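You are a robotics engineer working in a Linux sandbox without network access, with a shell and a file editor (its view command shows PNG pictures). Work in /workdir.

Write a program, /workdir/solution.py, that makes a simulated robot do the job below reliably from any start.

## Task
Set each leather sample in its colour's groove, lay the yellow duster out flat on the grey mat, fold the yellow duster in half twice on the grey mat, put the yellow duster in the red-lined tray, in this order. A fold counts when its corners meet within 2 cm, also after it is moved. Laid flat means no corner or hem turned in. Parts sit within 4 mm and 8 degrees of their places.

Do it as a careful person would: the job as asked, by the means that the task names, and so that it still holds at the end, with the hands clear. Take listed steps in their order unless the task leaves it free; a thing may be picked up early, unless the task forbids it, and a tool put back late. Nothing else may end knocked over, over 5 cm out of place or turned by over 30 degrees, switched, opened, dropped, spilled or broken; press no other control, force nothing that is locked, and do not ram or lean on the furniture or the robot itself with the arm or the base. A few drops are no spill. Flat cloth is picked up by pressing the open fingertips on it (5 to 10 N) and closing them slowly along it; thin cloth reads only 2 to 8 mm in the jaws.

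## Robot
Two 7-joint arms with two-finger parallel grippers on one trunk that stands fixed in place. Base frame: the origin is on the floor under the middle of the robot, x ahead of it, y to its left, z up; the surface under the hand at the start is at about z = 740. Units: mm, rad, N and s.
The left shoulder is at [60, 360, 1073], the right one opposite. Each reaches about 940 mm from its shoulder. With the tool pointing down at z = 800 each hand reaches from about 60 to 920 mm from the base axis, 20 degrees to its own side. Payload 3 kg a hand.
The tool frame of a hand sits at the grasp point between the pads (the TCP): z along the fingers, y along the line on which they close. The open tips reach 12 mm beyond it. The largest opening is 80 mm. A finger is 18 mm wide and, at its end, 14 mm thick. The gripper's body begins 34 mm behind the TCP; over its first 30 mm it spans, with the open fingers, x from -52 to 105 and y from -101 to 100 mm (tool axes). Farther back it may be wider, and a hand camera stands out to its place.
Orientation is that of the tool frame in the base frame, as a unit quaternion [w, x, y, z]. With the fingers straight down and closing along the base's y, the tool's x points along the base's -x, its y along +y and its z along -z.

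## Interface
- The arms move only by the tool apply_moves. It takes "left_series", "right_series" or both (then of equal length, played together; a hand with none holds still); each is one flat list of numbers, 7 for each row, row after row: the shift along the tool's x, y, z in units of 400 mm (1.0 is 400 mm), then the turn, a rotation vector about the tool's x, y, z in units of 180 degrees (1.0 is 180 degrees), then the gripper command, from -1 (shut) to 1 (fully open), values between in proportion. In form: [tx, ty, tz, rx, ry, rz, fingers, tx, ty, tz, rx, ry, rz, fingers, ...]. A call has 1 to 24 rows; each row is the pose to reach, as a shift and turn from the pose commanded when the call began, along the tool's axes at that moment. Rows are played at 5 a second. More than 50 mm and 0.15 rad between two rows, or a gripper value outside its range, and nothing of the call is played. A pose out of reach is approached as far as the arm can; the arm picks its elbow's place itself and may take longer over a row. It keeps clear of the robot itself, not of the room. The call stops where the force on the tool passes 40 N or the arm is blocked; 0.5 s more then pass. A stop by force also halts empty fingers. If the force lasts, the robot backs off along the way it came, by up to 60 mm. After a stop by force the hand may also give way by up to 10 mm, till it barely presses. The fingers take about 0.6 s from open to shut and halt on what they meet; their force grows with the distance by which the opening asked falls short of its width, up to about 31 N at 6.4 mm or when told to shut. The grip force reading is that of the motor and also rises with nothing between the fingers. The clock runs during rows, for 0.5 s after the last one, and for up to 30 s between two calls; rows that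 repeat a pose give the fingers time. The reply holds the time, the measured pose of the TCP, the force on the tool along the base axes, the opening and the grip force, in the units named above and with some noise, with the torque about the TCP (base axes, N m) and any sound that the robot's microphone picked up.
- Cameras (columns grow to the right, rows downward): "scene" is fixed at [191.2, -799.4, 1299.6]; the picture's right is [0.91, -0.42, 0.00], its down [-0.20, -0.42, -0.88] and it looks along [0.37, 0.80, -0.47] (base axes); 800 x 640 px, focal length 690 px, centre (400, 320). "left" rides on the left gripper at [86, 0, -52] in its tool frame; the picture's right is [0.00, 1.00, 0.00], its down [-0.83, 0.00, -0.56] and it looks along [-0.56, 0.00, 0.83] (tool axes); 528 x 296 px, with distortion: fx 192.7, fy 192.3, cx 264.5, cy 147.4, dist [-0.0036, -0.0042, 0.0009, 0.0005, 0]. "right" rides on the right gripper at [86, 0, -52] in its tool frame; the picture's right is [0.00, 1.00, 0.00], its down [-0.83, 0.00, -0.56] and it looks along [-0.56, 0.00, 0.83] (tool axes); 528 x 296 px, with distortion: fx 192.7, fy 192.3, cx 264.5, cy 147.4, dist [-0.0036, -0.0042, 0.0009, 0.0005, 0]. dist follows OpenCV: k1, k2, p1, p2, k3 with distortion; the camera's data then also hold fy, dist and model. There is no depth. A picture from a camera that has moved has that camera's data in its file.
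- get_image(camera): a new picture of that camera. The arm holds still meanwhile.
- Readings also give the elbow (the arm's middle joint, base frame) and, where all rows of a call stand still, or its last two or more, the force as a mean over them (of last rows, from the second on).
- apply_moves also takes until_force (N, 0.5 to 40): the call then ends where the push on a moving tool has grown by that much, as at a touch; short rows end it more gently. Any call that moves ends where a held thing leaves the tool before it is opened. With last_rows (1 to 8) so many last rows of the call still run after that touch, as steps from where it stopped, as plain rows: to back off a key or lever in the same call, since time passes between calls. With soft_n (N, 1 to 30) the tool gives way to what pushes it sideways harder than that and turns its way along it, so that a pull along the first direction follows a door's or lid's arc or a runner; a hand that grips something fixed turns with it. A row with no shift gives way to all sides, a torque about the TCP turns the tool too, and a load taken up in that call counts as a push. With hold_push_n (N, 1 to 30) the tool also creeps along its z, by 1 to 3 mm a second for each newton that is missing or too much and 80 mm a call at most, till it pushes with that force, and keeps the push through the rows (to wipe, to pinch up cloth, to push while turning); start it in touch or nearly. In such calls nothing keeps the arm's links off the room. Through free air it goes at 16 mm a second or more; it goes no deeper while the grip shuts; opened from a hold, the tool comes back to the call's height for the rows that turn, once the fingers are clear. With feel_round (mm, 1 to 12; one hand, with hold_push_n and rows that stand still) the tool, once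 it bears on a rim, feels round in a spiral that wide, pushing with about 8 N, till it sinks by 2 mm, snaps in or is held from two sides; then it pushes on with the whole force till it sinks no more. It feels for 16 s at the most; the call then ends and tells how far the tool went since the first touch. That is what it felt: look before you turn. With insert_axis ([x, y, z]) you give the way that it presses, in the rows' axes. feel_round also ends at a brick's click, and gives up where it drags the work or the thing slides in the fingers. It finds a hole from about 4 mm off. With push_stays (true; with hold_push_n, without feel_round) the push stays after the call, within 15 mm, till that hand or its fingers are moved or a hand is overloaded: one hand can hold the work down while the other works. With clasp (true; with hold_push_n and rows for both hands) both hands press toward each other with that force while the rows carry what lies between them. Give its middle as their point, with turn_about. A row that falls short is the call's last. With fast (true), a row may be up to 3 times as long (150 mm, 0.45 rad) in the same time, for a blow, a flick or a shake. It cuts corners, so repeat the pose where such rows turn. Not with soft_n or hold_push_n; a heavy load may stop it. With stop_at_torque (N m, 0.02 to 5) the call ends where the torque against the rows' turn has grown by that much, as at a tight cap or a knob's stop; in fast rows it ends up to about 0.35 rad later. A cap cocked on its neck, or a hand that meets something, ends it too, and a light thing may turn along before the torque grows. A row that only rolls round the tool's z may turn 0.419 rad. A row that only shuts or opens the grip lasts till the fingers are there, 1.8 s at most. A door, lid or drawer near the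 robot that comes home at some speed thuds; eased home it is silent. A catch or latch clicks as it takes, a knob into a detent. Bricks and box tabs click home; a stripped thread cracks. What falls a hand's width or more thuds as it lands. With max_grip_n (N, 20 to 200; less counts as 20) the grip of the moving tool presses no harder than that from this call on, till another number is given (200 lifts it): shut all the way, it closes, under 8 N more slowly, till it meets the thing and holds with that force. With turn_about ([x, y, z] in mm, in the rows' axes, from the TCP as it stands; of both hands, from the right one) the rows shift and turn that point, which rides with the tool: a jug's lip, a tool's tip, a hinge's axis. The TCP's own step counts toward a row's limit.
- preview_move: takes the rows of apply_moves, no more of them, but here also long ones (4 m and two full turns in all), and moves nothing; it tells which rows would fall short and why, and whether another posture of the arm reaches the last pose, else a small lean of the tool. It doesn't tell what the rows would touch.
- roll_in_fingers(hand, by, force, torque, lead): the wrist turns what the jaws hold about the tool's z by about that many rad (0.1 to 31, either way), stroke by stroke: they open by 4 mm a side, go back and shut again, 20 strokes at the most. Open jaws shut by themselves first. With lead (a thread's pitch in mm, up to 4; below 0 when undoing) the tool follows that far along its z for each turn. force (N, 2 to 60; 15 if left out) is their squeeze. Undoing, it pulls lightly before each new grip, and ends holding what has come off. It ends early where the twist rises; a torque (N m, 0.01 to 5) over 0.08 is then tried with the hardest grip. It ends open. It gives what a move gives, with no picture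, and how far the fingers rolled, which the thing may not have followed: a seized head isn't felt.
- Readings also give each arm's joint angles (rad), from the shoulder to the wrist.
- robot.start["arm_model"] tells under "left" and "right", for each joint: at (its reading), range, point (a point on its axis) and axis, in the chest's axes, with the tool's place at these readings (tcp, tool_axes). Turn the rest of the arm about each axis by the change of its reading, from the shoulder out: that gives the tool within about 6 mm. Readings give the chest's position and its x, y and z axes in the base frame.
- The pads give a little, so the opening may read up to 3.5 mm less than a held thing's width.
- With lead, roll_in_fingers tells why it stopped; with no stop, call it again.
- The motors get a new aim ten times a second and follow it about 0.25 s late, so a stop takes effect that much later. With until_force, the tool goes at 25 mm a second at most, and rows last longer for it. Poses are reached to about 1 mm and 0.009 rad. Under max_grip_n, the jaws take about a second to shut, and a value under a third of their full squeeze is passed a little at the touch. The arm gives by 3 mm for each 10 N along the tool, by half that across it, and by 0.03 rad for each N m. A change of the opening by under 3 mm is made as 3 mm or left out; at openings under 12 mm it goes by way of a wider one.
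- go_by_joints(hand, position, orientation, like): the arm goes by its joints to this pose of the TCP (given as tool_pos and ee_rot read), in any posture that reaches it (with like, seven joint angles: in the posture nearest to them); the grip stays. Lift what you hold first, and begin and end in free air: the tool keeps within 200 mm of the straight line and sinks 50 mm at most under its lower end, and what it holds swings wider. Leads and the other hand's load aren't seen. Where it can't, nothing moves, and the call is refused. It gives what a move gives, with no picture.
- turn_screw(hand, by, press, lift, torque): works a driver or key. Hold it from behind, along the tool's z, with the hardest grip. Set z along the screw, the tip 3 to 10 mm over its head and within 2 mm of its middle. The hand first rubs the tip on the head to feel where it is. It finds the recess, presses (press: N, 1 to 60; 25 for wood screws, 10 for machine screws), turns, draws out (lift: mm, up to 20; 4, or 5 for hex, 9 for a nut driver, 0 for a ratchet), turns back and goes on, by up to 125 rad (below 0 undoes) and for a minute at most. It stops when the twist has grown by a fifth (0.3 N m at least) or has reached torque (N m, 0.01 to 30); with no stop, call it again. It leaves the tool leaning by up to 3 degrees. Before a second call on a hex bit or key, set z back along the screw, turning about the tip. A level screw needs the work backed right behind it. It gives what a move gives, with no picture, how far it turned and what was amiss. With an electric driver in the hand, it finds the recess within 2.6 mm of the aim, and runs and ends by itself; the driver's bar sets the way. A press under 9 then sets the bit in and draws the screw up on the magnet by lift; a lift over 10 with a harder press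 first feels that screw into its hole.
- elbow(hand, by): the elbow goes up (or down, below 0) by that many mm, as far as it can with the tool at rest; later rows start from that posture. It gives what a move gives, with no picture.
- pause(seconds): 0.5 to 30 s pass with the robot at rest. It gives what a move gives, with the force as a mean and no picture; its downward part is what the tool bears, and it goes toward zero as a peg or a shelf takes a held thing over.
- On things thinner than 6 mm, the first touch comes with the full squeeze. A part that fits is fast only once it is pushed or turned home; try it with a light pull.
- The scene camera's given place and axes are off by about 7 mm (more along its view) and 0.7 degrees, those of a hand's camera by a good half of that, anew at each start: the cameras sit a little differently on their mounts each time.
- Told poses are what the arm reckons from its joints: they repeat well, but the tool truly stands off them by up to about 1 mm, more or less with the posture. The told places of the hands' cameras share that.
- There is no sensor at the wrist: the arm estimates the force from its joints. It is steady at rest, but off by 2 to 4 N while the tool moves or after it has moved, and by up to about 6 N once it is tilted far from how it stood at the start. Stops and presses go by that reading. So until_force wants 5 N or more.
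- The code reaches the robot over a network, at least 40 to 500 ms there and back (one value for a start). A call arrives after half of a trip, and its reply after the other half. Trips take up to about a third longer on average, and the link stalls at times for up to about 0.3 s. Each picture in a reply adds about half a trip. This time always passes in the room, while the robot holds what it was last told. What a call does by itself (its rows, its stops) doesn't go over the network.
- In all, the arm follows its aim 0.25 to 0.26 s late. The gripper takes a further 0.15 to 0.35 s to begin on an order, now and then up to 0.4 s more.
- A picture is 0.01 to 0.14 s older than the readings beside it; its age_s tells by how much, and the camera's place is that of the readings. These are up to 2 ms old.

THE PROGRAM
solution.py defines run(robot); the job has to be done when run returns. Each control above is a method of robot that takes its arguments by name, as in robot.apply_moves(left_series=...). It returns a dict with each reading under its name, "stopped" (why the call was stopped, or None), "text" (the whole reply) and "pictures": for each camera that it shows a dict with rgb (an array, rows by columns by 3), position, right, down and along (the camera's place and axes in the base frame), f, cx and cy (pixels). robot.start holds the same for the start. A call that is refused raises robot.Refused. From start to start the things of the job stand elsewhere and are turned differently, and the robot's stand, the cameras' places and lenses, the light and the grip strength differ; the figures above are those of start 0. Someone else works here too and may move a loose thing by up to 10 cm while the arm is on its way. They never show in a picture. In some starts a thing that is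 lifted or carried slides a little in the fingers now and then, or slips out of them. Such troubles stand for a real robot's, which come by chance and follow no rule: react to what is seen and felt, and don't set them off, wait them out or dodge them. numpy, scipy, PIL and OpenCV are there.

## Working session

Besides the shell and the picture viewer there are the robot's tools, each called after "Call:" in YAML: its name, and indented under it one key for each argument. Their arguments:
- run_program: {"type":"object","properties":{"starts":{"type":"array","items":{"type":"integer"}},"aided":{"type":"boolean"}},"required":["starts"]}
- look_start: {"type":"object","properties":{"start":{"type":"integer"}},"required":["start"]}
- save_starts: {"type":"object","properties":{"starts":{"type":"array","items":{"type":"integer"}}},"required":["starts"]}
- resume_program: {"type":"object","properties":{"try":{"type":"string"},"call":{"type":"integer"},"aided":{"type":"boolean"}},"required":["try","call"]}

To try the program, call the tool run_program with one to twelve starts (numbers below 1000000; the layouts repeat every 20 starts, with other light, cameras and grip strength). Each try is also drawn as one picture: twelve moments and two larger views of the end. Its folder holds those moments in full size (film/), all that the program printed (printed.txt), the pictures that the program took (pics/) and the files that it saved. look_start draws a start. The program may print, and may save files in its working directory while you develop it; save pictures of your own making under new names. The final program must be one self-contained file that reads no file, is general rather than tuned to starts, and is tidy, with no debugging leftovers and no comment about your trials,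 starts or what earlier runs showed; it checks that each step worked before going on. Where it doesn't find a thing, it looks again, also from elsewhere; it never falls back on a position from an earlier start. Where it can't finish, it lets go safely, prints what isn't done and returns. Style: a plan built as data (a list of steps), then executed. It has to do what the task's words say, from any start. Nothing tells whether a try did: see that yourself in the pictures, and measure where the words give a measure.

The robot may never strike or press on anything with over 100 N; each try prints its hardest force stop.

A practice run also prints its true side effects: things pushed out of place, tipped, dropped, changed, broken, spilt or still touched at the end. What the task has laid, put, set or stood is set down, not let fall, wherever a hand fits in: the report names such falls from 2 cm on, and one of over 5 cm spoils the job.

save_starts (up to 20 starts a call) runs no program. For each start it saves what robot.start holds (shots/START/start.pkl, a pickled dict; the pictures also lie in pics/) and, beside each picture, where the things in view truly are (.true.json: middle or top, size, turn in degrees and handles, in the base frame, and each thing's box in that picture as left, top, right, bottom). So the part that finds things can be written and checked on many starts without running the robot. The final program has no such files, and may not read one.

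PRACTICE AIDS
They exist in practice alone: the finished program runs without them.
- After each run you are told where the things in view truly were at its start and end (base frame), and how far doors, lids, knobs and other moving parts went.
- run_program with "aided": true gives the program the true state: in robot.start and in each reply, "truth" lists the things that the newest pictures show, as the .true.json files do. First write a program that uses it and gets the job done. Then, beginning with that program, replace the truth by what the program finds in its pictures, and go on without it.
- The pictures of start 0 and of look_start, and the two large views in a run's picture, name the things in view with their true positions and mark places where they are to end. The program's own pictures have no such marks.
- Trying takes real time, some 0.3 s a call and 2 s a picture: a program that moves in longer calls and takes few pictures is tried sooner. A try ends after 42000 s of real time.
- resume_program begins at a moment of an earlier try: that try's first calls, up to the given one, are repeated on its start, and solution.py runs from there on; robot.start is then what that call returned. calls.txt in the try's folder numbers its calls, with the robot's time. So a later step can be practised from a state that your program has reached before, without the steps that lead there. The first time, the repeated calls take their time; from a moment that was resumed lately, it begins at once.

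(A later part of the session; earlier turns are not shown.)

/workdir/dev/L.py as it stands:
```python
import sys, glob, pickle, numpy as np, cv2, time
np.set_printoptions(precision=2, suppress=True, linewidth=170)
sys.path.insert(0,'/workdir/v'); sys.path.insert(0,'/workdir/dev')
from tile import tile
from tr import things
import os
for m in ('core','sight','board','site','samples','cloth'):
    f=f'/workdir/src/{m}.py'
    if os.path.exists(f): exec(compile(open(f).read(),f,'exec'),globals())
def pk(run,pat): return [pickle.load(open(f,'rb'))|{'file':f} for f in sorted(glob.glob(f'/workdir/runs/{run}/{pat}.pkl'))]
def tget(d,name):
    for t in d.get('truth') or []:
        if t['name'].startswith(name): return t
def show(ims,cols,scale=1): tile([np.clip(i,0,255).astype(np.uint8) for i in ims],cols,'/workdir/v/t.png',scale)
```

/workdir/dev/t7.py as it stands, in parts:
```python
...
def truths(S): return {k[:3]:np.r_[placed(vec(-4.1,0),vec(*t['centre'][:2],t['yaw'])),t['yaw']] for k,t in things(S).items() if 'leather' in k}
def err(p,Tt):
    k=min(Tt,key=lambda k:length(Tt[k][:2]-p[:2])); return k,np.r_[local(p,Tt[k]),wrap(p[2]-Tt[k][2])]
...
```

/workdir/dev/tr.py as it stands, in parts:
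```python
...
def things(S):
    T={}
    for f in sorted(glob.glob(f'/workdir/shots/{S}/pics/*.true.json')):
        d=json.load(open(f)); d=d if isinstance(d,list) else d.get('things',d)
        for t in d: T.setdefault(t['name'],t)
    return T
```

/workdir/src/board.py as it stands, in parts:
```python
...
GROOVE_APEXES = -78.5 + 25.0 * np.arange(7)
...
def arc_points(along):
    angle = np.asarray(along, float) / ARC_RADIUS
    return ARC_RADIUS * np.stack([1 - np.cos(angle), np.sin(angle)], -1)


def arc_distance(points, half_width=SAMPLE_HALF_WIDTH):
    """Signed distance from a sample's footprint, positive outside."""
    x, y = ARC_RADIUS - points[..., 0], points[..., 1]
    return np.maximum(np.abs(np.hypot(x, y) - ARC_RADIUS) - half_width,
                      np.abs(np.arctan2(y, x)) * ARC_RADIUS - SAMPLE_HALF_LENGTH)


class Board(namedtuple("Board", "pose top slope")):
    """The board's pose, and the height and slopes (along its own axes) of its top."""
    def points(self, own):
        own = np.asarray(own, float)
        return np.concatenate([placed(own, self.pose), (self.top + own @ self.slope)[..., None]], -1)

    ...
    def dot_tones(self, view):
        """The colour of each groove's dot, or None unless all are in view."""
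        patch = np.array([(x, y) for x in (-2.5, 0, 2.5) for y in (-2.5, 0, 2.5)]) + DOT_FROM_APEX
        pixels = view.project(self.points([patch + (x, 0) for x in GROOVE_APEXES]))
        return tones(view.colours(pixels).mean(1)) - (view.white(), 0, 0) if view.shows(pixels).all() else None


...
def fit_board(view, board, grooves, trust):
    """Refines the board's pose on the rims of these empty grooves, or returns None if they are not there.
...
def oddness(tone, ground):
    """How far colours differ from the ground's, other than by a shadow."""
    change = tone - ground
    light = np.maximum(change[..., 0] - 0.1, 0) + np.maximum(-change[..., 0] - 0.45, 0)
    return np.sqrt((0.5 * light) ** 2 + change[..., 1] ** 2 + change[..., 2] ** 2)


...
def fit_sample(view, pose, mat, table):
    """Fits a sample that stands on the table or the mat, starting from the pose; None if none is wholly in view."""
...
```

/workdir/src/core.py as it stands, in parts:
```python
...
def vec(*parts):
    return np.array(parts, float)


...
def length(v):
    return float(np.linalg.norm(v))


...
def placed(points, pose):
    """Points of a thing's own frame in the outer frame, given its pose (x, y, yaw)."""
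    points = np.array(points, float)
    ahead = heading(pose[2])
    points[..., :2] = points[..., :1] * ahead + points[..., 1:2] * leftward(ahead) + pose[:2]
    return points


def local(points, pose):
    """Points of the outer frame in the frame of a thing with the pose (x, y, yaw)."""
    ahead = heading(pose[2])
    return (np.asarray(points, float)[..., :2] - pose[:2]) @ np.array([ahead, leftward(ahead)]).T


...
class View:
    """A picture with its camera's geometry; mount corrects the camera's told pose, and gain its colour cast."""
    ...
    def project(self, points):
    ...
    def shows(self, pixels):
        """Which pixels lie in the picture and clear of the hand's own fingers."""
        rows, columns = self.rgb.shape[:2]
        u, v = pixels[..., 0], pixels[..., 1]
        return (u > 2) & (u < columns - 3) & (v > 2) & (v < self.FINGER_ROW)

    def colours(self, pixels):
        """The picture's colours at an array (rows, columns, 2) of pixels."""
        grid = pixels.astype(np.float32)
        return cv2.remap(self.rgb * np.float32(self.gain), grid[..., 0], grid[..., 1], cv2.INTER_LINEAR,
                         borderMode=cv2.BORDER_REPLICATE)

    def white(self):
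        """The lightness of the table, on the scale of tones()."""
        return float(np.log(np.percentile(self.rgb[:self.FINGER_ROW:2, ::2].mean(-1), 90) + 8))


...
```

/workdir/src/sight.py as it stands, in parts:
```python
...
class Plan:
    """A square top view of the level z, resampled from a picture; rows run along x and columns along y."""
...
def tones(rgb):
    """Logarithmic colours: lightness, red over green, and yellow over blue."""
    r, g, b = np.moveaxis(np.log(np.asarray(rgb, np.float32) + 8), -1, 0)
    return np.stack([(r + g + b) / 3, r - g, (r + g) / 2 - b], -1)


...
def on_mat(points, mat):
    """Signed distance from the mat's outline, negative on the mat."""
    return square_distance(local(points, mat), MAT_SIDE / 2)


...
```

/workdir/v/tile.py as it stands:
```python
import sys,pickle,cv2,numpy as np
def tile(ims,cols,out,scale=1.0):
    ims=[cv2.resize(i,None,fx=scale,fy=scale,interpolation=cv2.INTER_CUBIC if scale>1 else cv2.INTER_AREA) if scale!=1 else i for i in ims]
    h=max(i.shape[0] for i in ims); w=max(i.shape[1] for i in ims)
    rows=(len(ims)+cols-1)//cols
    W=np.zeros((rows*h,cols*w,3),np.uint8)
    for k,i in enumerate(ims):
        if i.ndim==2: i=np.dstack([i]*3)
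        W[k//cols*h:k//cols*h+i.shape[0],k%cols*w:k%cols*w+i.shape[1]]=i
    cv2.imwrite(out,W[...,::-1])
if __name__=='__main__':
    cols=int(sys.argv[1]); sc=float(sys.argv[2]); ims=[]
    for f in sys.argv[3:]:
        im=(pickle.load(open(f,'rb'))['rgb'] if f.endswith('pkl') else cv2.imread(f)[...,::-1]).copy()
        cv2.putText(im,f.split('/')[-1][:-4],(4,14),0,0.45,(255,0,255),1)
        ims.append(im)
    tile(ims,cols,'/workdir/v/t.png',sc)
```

```bash
cd /workdir; cat dev/e7.py dev/e6.py dev/tr.py dev/t7.py 2>/dev/null | head -150
```

```text
def run(robot):
    b = Bot(robot); sync(b); t0=time.time()
    b.look('left'); sync(b); c = corners(b)
    out = unit(unit(flat(c[0]-c[1]))+unit(flat(c[0]-c[3])))
    b.play({'left':[(None,None,50),(b.pos('left')+V(0,0,70),), (c[0]+V(0,0,80), down(-135))]})
    pinch(b, {'left': (c[0]-24*out, down(yaw_for('left',out)))}, opening=46, n=2); b.look('left','f0')
    D = np.linalg.norm(b.pos('left')-b.pos('right')); print('D', D)
    def pr(x,z,g=None): 
        return {'left': (V(x, 60+D/2, z), down(-135), g), 'right': (V(x, 60-D/2, z), down(135), g)}
    up = {s:(b.pos(s)+V(0,0,100),None,None) for s in ('left','right')}
    both(b, up, pr(400,1030), step=30); corners(b); b.look('left','f2'); b.look('right','f3'); b.look('scene','f4')
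    both(b, pr(350,1015), pr(590,775), pr(636,765), pr(636,757), step=25); corners(b); b.look('left','f5')
    both(b, pr(636,757,45), pr(636,757,45)); b.look('left','f6'); corners(b)
    overview(b,'f7'); print(time.time()-t0)
def run(robot):
    b = Bot(robot); sync(b); t0=time.time()
    b.look('left'); sync(b); c = corners(b)
    e, n = edge_pinch(b, c[1], c[0], c[3]); b.look('left','f0'); b.look('right','f1')
    D = np.linalg.norm(b.pos('left')-b.pos('right')); print('D', D)
    up = {s:(b.pos(s)+V(0,0,100),None,None) for s in ('left','right')}
    both(b, up, pair(400,60,1020,D), step=30); corners(b); b.look('left','f2'); b.look('right','f3'); b.look('scene','f4')
    both(b, pair(350,60,1005,D), pair(590,60,775,D), pair(636,60,765,D), pair(636,60,757,D), step=25); corners(b); b.look('left','f5')
    both(b, pair(636,60,757,D,35), pair(636,60,757,D,35)); b.look('left','f6'); corners(b)
    overview(b,'f7'); print(time.time()-t0)
import json,glob,numpy as np,math
def things(S):
    T={}
    for f in sorted(glob.glob(f'/workdir/shots/{S}/pics/*.true.json')):
        d=json.load(open(f)); d=d if isinstance(d,list) else d.get('things',d)
        for t in d: T.setdefault(t['name'],t)
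    return T
from L import *
M=pickle.load(open('M031.pkl','rb'))
def truths(S): return {k[:3]:np.r_[placed(vec(-4.1,0),vec(*t['centre'][:2],t['yaw'])),t['yaw']] for k,t in things(S).items() if 'leather' in k}
def err(p,Tt):
    k=min(Tt,key=lambda k:length(Tt[k][:2]-p[:2])); return k,np.r_[local(p,Tt[k]),wrap(p[2]-Tt[k][2])]
if __name__=='__main__':
  for S in (0,6,13,17):
    run=f'031_start{S}'; C=vec(*things(S)['grey mat']['top'][:2],0); B=things(S)['grooved sample board']
    g=grey_gain(View(pk(run,'010*')[0],M[S,'r'],np.ones(3)),C,742); V=lambda d:View(d,M[S,'r'],g)
    for pat in ('015*','017*'):
        v=V(pk(run,pat)[0]); t=time.time(); b=spot_board(v,740); t=time.time()-t; b2=fit_board(v,b,range(7),3)
        print(S,pat,b.pose-[*B['centre'][:2],B['yaw']],'%.2f'%spot_board.info,b2.pose-[*B['centre'][:2],B['yaw']],b2.top,fit_board.info,'%.1fs'%t)
    print(b2.dot_tones(v).tolist().__repr__()[:0],*b2.dot_tones(v))
    Tt=truths(S)
    for pat in ('015*','016*'):
        v=V(pk(run,pat)[0]); t=time.time(); f=spot_samples(v,740,v.eye,600); print(pat,'%.1fs'%(time.time()-t))
        for s in f: print('  ',*err(s.pose,Tt),s.tone,'%.2f'%s.quality)
```

```bash
cd /workdir/dev; cat > t15.py <<'E'
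from L import *
for S in range(20):
    T=things(S); C=vec(*T['grey mat']['top'][:2]); lf=[t for k,t in T.items() if 'leaflet' in k]
    if S==0: print(lf, list(T))
    if not lf: print(S,'none'); continue
    l=lf[0]
    out=[]
    for k,t in T.items():
        if 'leather' in k:
            p=np.r_[placed(vec(-4.1,0),vec(*t['centre'][:2],t['yaw'])),t['yaw']]
            pts=placed(arc_points([-43,0,43]),p)-C
            if pts[:,0].max()>185: out.append((k[:3],pts.round().astype(int).tolist()))
    print(S,(vec(*l['centre'][:2])-C).round(),l['yaw'],out)
E
python3 t15.py; cat ../runs/032_start6/printed.txt
```

```text
[{'name': 'sample leaflet', 'centre': [863.0, -224.0, 873.0], 'size': [420.0, 193.0, 265.0], 'yaw': -92.0, 'tilt': 0, 'foot_top_z': [740.0, 1005.0], 'box': [-5, 186, 185, 302]}] ['grooved sample board', 'tan leather sample', 'black leather sample', 'red leather sample', 'teal leather sample', 'brown studded leather sample', 'silver glitter leather sample', 'pink glitter leather sample', 'yellow duster', 'grey mat', 'cloth tray', 'sample leaflet', 'red-lined tray', 'blue-lined tray', 'folded teal t-shirt']
0 [ 346. -284.] -92.0 [('tan', [[121, -301], [164, -303], [203, -321]]), ('red', [[199, -396], [159, -383], [127, -354]]), ('pin', [[190, -190], [185, -232], [164, -270]])]
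1 [ 344. -211.] -91.0 [('red', [[188, -251], [153, -275], [111, -284]]), ('pin', [[205, -351], [162, -348], [124, -329]])]
2 [ 347. -276.] -89.0 [('pin', [[128, -237], [169, -224], [211, -227]])]
3 [ 353. -217.] -91.0 [('tan', [[114, -290], [156, -280], [198, -286]]), ('pin', [[139, -249], [181, -239], [223, -246]])]
4 none
5 [ 349. -215.] -90.0 [('pin', [[138, -254], [179, -267], [212, -295]])]
6 [ 349. -215.] -90.0 [('tan', [[229, -170], [234, -212], [223, -254]]), ('red', [[134, -387], [176, -391], [214, -411]])]
7 [ 338. -242.] -86.0 [('tan', [[109, -339], [152, -337], [192, -352]])]
8 none
9 [ 355. -174.] -93.0 [('red', [[204, -349], [189, -309], [190, -266]])]
10 [ 360. -241.] -91.0 [('tan', [[188, -395], [148, -409], [105, -407]]), ('red', [[144, -331], [182, -311], [224, -307]]), ('pin', [[229, -204], [196, -231], [155, -243]])]
11 [ 354. -218.] -89.0 [('red', [[208, -328], [166, -335], [124, -325]]), ('pin', [[228, -194], [229, -237], [214, -277]])]
12 [ 350. -233.] -90.0 [('tan', [[208, -435], [166, -424], [132, -398]]), ('red', [[206, -330], [164, -339], [122, -332]]), ('pin', [[206, -221], [183, -258], [148, -283]])]
13 [ 346. -221.] -88.0 [('tan', [[105, -302], [147, -296], [189, -306]]), ('red', [[131, -361], [170, -343], [213, -341]]), ('bro', [[131, -417], [169, -397], [211, -393]])]
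14 [ 355. -228.] -88.0 [('red', [[190, -345], [148, -339], [111, -317]]), ('tea', [[224, -416], [185, -432], [142, -432]]), ('sil', [[218, -174], [217, -217], [199, -256]])]
15 [ 351. -189.] -91.0 [('tan', [[135, -302], [178, -302], [217, -318]]), ('bla', [[153, -452], [192, -435], [235, -434]]), ('red', [[129, -386], [171, -376], [213, -383]]), ('pin', [[150, -262], [190, -248], [233, -250]])]
16 none
17 none
18 [ 367. -288.] -90.0 [('tan', [[232, -318], [190, -328], [148, -322]]), ('red', [[226, -402], [184, -405], [143, -392]]), ('pin', [[197, -243], [155, -235], [120, -211]])]
19 [ 353. -181.] -86.0 [('tan', [[197, -257], [159, -276], [116, -279]]), ('bla', [[219, -438], [179, -422], [148, -393]]), ('red', [[131, -362], [171, -347], [214, -349]]), ('pin', [[212, -126], [214, -169], [199, -209]])]
left [466.89 -91.12   0.03] [-5.23  4.68  2.24 -0.61 -0.04 -0.3 ] (np.float64(-0.36058214116233667), np.float64(0.05414224297329715), [136, 69, 70, 39, 76], np.float64(0.3977725649407801)) 754.5
right [466.54 -90.21   0.12] [-4.79  2.12  2.42  0.06 -0.35 -0.28] (np.float64(-0.34661427960741803), np.float64(0.051545124768738175), [128, 70, 71, 41, 76], np.float64(0.27933113855002684)) 754.0
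mat err [-0.28 -0.66] 739.95
seen 6 [0.21 0.21 0.23 0.26 0.26 0.15 0.21] [ 719.04 -306.38    0.  ]
seen 7 [0.21 0.21 0.23 0.3  0.19 0.15 0.21] [ 719.04 -306.38    0.  ]
HITCH 0 the fingers came down on something
bla t 94.7 yaw 10 lean 0 w 5.5   hold [ -0.89  -0.48 -89.53] 0.95 spot 1.24 False board [ 0.29 -0.02  0.06] 166 170 depth 3.7 => [ 0.6 -0.5] 0.0 tilt 1 [750.0, 760.0]
red t 116.4 yaw -16 lean 0 w 5.5   hold [ -0.05  -0.48 -89.97] 0.97 spot 1.36 False board [-0.06  0.12  0.06] 154 155 depth 3.2 => [-1.1 -0.6] 0.0 tilt 1 [750.0, 760.0]
tea t 135.7 yaw -9 lean 0 w 5.5   hold [ -1.65  -0.72 -89.14] 0.96 spot 1.31 False board [-0.03  0.05 -0.02] 120 122 depth 3.0 => [-0.6 -0. ] 0.0 tilt 1 [749.0, 760.0]
bro t 160.1 yaw 12 lean 0 w 6.2   hold [ -0.47  -0.52 -89.76] 0.95 spot 1.18 False board [-0.23  0.63  0.13] 87 88 depth 2.9 => [-0.3 -0.3] -1.0 tilt 1 [749.0, 759.0]
sil t 177.7 yaw 6 lean 0 w 5.5   hold [ -0.02  -0.94 -89.99] 0.94 spot 1.09 False board [-0.17  0.16  0.  ] 57 59 depth 3.3 => [0.4 1.2] 0.0 tilt 1 [749.0, 759.0]
pin t 196.4 yaw 55 lean 0 w 5.5   hold [ -1.43  -0.98 -89.26] 0.97 spot 0.95 False depth 3.3 => [-0.3  1. ] -1.0 tilt 1 [748.0, 759.0]
207.9 176.20627760887146
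```

```bash
cd /workdir/dev; cat > t16.py <<'E'
from L import *
from t7 import truths, err
D=[]
for S in (1,6,13,17):
    run=f'032_start{S}'; T=things(S); C=vec(*T['grey mat']['top'][:2],0); B=T['grooved sample board']
    V=lambda d:View(d,d['mount'],d['gain']); ds=pk(run,'*look_from'); Tt=truths(S)
    b=Board(vec(*B['centre'][:2],B['yaw']),B['foot_top_z'][1],np.zeros(2))
    v=V(ds[1]); b=fit_board(v,b,range(7),3); dots=b.dot_tones(v)
    print(S,'dots',*dots)
    for d in ds[2:]:
        v=V(d); h=v.eye[2]-740
        for k,p in Tt.items():
            if h<200 and length(p[:2]-d['reading']['right_tool_pos'][:2])>40: continue
            s=fit_sample(v,p,C,740)
            if s and s.quality>0.5: D.append((S,k,h,s.tone,s.quality,dots,err(s.pose,Tt)[1],on_mat(p,C)))
pickle.dump(D,open('col.pkl','wb'))
N=['tan','bla','red','tea','bro','sil','pin']
for k in N:
    for S,kk,h,t,q,dots,e,m in D:
        if kk==k: print(k,S,int(h),t,'%.2f'%q,'mat' if m<0 else '', 'ERR' if np.abs(e).max()>2.5 else '',end=' | ')
    print()
E
python3 t16.py
```

```text
1 dots [-0.5   0.33  0.72] [-1.21  0.1   0.14] [-0.92  0.98  0.59] [-0.71 -0.75 -0.32] [-1.04  0.32  0.49] [-0.01  0.02  0.03] [-0.28  0.55  0.11]
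6 dots [-0.66  0.34  0.73] [-1.34  0.08  0.15] [-0.97  0.91  0.56] [-0.74 -0.63 -0.26] [-1.    0.29  0.42] [0.08 0.04 0.09] [-0.22  0.51  0.11]
13 dots [-0.61  0.35  0.77] [-1.36  0.12  0.22] [-1.03  1.01  0.66] [-0.73 -0.71 -0.29] [-1.09  0.35  0.56] [-0.24  0.03  0.07] [-0.37  0.55  0.12]
17 dots [-0.66  0.36  0.75] [-1.39  0.13  0.21] [-0.98  1.02  0.64] [-0.68 -0.71 -0.29] [-1.    0.34  0.54] [-0.18  0.04  0.07] [-0.22  0.52  0.13]
tan 1 330 [-0.65  0.29  0.59] 0.95   | tan 1 330 [-0.82  0.33  0.71] 0.95   | tan 1 330 [-0.94  0.35  0.74] 0.96   | tan 1 330 [-0.92  0.31  0.64] 0.95   | tan 1 127 [-0.66  0.35  0.75] 0.94   | tan 6 340 [-0.76  0.3   0.59] 0.95   | tan 6 135 [-0.75  0.36  0.73] 0.97   | tan 13 342 [-0.7   0.29  0.58] 0.96   | tan 13 138 [-0.69  0.35  0.7 ] 0.93   | tan 17 333 [-0.68  0.29  0.58] 0.96   | tan 17 129 [-0.67  0.35  0.7 ] 0.95   | 
bla 1 323 [-1.41  0.08  0.18] 0.87   | bla 1 330 [-1.26  0.09  0.21] 0.83   | bla 1 330 [-1.59  0.07  0.15] 0.95   | bla 1 330 [-1.68  0.08  0.19] 0.94   | bla 1 328 [-1.5   0.09  0.17] 0.91   | bla 1 330 [-1.66  0.09  0.21] 0.92   | bla 1 127 [-1.44  0.06  0.11] 0.96   | bla 6 340 [-1.23  0.07  0.17] 0.84   | bla 6 137 [-1.49  0.06  0.11] 0.93   | bla 13 342 [-1.29  0.08  0.17] 0.86   | bla 13 139 [-1.36  0.06  0.1 ] 0.92   | bla 17 333 [-1.35  0.07  0.16] 0.85   | bla 17 129 [-1.53  0.06  0.1 ] 0.95   | 
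red 1 323 [-1.06  0.73  0.51] 0.93   | red 1 330 [-1.11  0.89  0.57] 0.91   | red 1 328 [-1.3   0.93  0.6 ] 0.91   | red 1 126 [-1.02  0.99  0.57] 0.83   | red 6 340 [-0.99  0.78  0.52] 0.92   | red 6 135 [-1.1   1.08  0.62] 0.95   | red 13 342 [-1.03  0.77  0.52] 0.92   | red 13 139 [-1.04  0.97  0.55] 0.94   | red 17 333 [-1.01  0.78  0.5 ] 0.91   | red 17 128 [-1.02  0.94  0.53] 0.90   | 
tea 1 330 [-0.77 -0.47 -0.15] 0.92   | tea 1 330 [-0.87 -0.63 -0.24] 0.85   | tea 1 330 [-0.87 -0.65 -0.26] 0.90   | tea 1 330 [-1.1  -0.63 -0.23] 0.94   | tea 1 126 [-0.73 -0.72 -0.31] 0.77   | tea 6 340 [-0.84 -0.46 -0.16] 0.94   | tea 6 339 [-0.94 -0.45 -0.14] 0.94   | tea 6 137 [-0.88 -0.83 -0.37] 0.94   | tea 13 342 [-0.85 -0.64 -0.26] 0.80   | tea 13 138 [-0.83 -0.82 -0.37] 0.89   | tea 17 333 [-0.7  -0.51 -0.19] 0.91   | tea 17 129 [-0.78 -0.8  -0.35] 0.92   | 
bro 1 323 [-1.06  0.25  0.41] 0.76   | bro 1 330 [-1.02  0.27  0.43] 0.68   | bro 1 328 [-1.18  0.25  0.39] 0.82   | bro 1 126 [-1.24  0.34  0.5 ] 0.77   | bro 1 320 [-1.07  0.25  0.4 ] 0.74   | bro 1 126 [-1.24  0.33  0.49] 0.78   | bro 6 339 [-1.04  0.24  0.38] 0.87   | bro 6 137 [-1.18  0.33  0.47] 0.94   | bro 13 342 [-1.07  0.27  0.42] 0.89   | bro 13 140 [-1.1   0.31  0.43] 0.95   | bro 17 337 [-1.04  0.23  0.36] 0.87   | bro 17 130 [-1.13  0.31  0.44] 0.96   | 
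sil 1 330 [-0.21  0.03  0.08] 0.95   | sil 1 330 [-0.19  0.02  0.06] 0.96   | sil 1 330 [-0.25  0.03  0.08] 0.97   | sil 1 330 [-0.27  0.03  0.08] 0.96  ERR | sil 1 330 [-0.21  0.03  0.09] 0.96   | sil 1 128 [-0.22  0.02  0.05] 0.96   | sil 6 340 [-0.12  0.04  0.09] 0.94   | sil 6 339 [-0.28  0.04  0.09] 0.94   | sil 6 136 [-0.26  0.03  0.06] 0.97   | sil 13 342 [-0.12  0.02  0.06] 0.95   | sil 13 139 [-0.07  0.01  0.03] 0.93   | sil 17 333 [-0.12  0.03  0.09] 0.89   | sil 17 130 [-0.05  0.02  0.06] 0.62   | sil 17 331 [-0.15  0.04  0.09] 0.94   | sil 17 130 [-0.05  0.02  0.07] 0.60   | sil 17 330 [-0.12  0.03  0.09] 0.92   | sil 17 130 [-0.03  0.02  0.07] 0.61   | sil 17 330 [-0.14  0.03  0.09] 0.89   | sil 17 130 [-0.06  0.03  0.07] 0.61   | 
pin 1 323 [-0.37  0.39  0.15] 0.94   | pin 1 330 [-0.43  0.45  0.15] 0.97   | pin 1 328 [-0.47  0.41  0.15] 0.97   | pin 1 320 [-0.41  0.39  0.15] 0.94   | pin 1 324 [-0.39  0.39  0.15] 0.95   | pin 1 126 [-0.12  0.38  0.09] 0.96   | pin 6 340 [-0.41  0.39  0.15] 0.95   | pin 6 136 [-0.29  0.45  0.12] 0.98   | pin 13 342 [-0.41  0.39  0.14] 0.95   | pin 13 139 [-0.32  0.43  0.1 ] 0.97   | pin 17 333 [-0.24  0.36  0.14] 0.94   | pin 17 331 [-0.2   0.36  0.14] 0.93   | pin 17 330 [-0.24  0.36  0.14] 0.93   | pin 17 330 [-0.24  0.36  0.13] 0.94   | pin 17 130 [-0.24  0.47  0.13] 0.97   | 
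```

```bash
cd /workdir/dev; cat > t17.py <<'E'
from L import *
from t7 import truths, err
ims=[]
for S,k in ((17,'sil'),(13,'sil'),(1,'bro'),(1,'tea')):
    run=f'032_start{S}'; T=things(S); C=vec(*T['grey mat']['top'][:2],0); p=truths(S)[k]
    for d in pk(run,'*look_from'):
        v=View(d,d['mount'],d['gain'])
        if v.eye[2]<900 and length(p[:2]-d['reading']['right_tool_pos'][:2])<40:
            pl=Plan(v,p,130,745,0.5); t=tones(pl.rgb); dist=arc_distance(local(pl.xy,p))
            g=np.median(t[pl.seen&(dist>5)&(dist<14)],0); o=np.median(t[pl.seen&(dist<-1.2)],0); print(S,k,g,o,oddness(o,g),np.percentile(oddness(t[pl.seen&(dist>5)&(dist<14)],g),[50,90,99]), np.median(pl.rgb[pl.seen],0))
            od=oddness(t,g)/np.clip(oddness(o,g),0.05,0.4)
            ims+=[pl.rgb,np.dstack([od*200]*3)]; break
show(ims,4,1)
E
python3 t17.py
```

```text
17 sil [5.15 0.07 0.2 ] [5.13 0.02 0.07] 0.14288263 [0.01 0.01 0.02] [190.56 177.17 148.3 ]
13 sil [5.28 0.06 0.18] [5.35 0.01 0.03] 0.15985978 [0.01 0.02 0.03] [217.63 204.95 174.13]
1 bro [5.13 0.07 0.2 ] [4.14 0.33 0.49] 0.48200804 [0.01 0.04 0.37] [183.17 170.99 143.64]
1 tea [5.2  0.06 0.19] [ 4.57 -0.73 -0.31] 0.93556726 [0.01 0.03 0.43] [180.15 169.59 143.44]
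```

View /workdir/v/t.png

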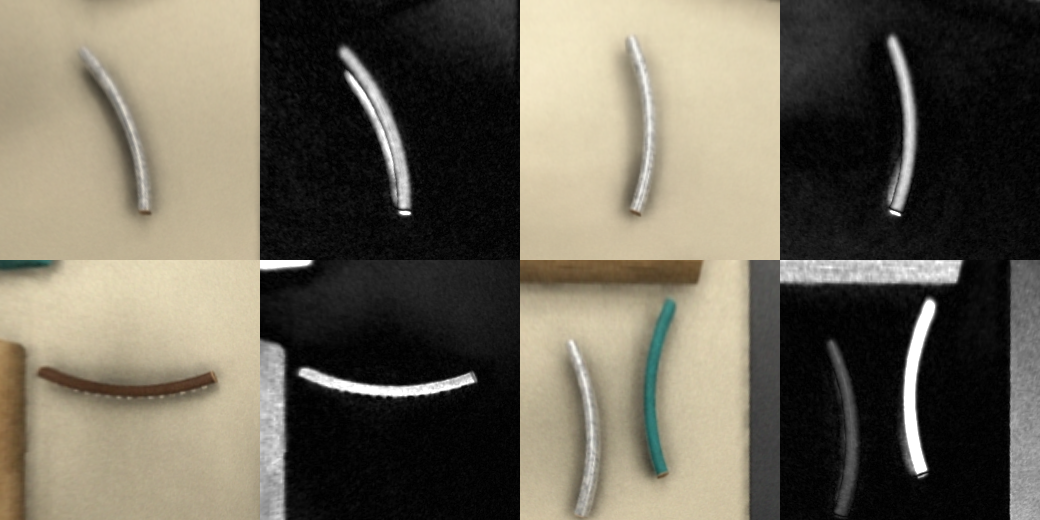

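```bash
cd /workdir/dev; cat > t18.py <<'E'
from L import *
ims=[]
for S in (1,6,13,17):
    run=f'032_start{S}'; T=things(S); B=T['grooved sample board']
    V=lambda d:View(d,d['mount'],d['gain']); ds=pk(run,'*look_from')
    b=Board(vec(*B['centre'][:2],B['yaw']),B['foot_top_z'][1],np.zeros(2))
    v=V(ds[1]); b=fit_board(v,b,range(7),3)
    def line(v,b,n,h): 
        px=v.project(b.points([arc_points(np.arange(s-6,s+7,2))+(GROOVE_APEXES[n],0) for s in (-32,0,32)])+(0,0,h)); return tones(v.colours(px).mean(1))-(v.white(),0,0)
    print(S,'empty',*line(v,b,1,4),*line(v,b,4,4))
    ims.append(v.rgb)
    d=pk(run,'*insert')[-1]; v=V(d); B=tget(d,'grooved'); b=b._replace(pose=vec(*B['centre'][:2],B['yaw'])); ims.append(v.rgb)
    print('   ',*[line(v,b,n,4)[0 if v.shows(v.project(b.points(vec(0,-32)))) else 2] for n in range(7)])
show(ims,2,1)
E
python3 t18.py
```

```text
1 empty [-1.09  0.07  0.12] [-0.99  0.03  0.09] [-1.    0.08  0.13] [-1.14  0.02  0.07] [-1.03  0.02  0.05] [-1.08  0.02  0.05]
    [-0.83  0.38  0.8 ] [-1.53  0.09  0.12] [-1.24  1.08  0.63] [-0.88 -0.81 -0.35] [-1.12  0.32  0.46] [-0.31  0.05  0.08] [-0.36  0.46  0.12]
6 empty [-1.32  0.08  0.13] [-1.2   0.06  0.08] [-1.2   0.08  0.13] [-1.07  0.03  0.05] [-1.07  0.04  0.05] [-1.12  0.03  0.06]
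    [-0.65  0.22  0.46] [-1.3   0.08  0.13] [-1.05  0.88  0.53] [-0.8  -0.64 -0.27] [-1.17  0.28  0.39] [-0.17  0.03  0.06] [-0.32  0.42  0.1 ]
13 empty [-1.13  0.06  0.11] [-1.05  0.06  0.1 ] [-1.13  0.06  0.1 ] [-1.1   0.03  0.06] [-1.08  0.04  0.06] [-1.07  0.02  0.06]
    [-0.82  0.36  0.77] [-1.39  0.1   0.15] [-0.96  0.97  0.57] [-0.66 -0.74 -0.32] [-1.06  0.32  0.46] [-0.18  0.04  0.06] [-1.    0.26  0.15]
17 empty [-1.18  0.08  0.16] [-1.08  0.07  0.12] [-1.11  0.07  0.12] [-0.97  0.04  0.06] [-0.99  0.03  0.05] [-0.95  0.03  0.06]
    [-0.78  0.36  0.72] [-1.38  0.08  0.11] [-1.03  1.    0.56] [-0.88 -0.81 -0.36] [-1.11  0.32  0.45] [-1.15  0.07  0.13] [-0.63  0.49  0.2 ]
```

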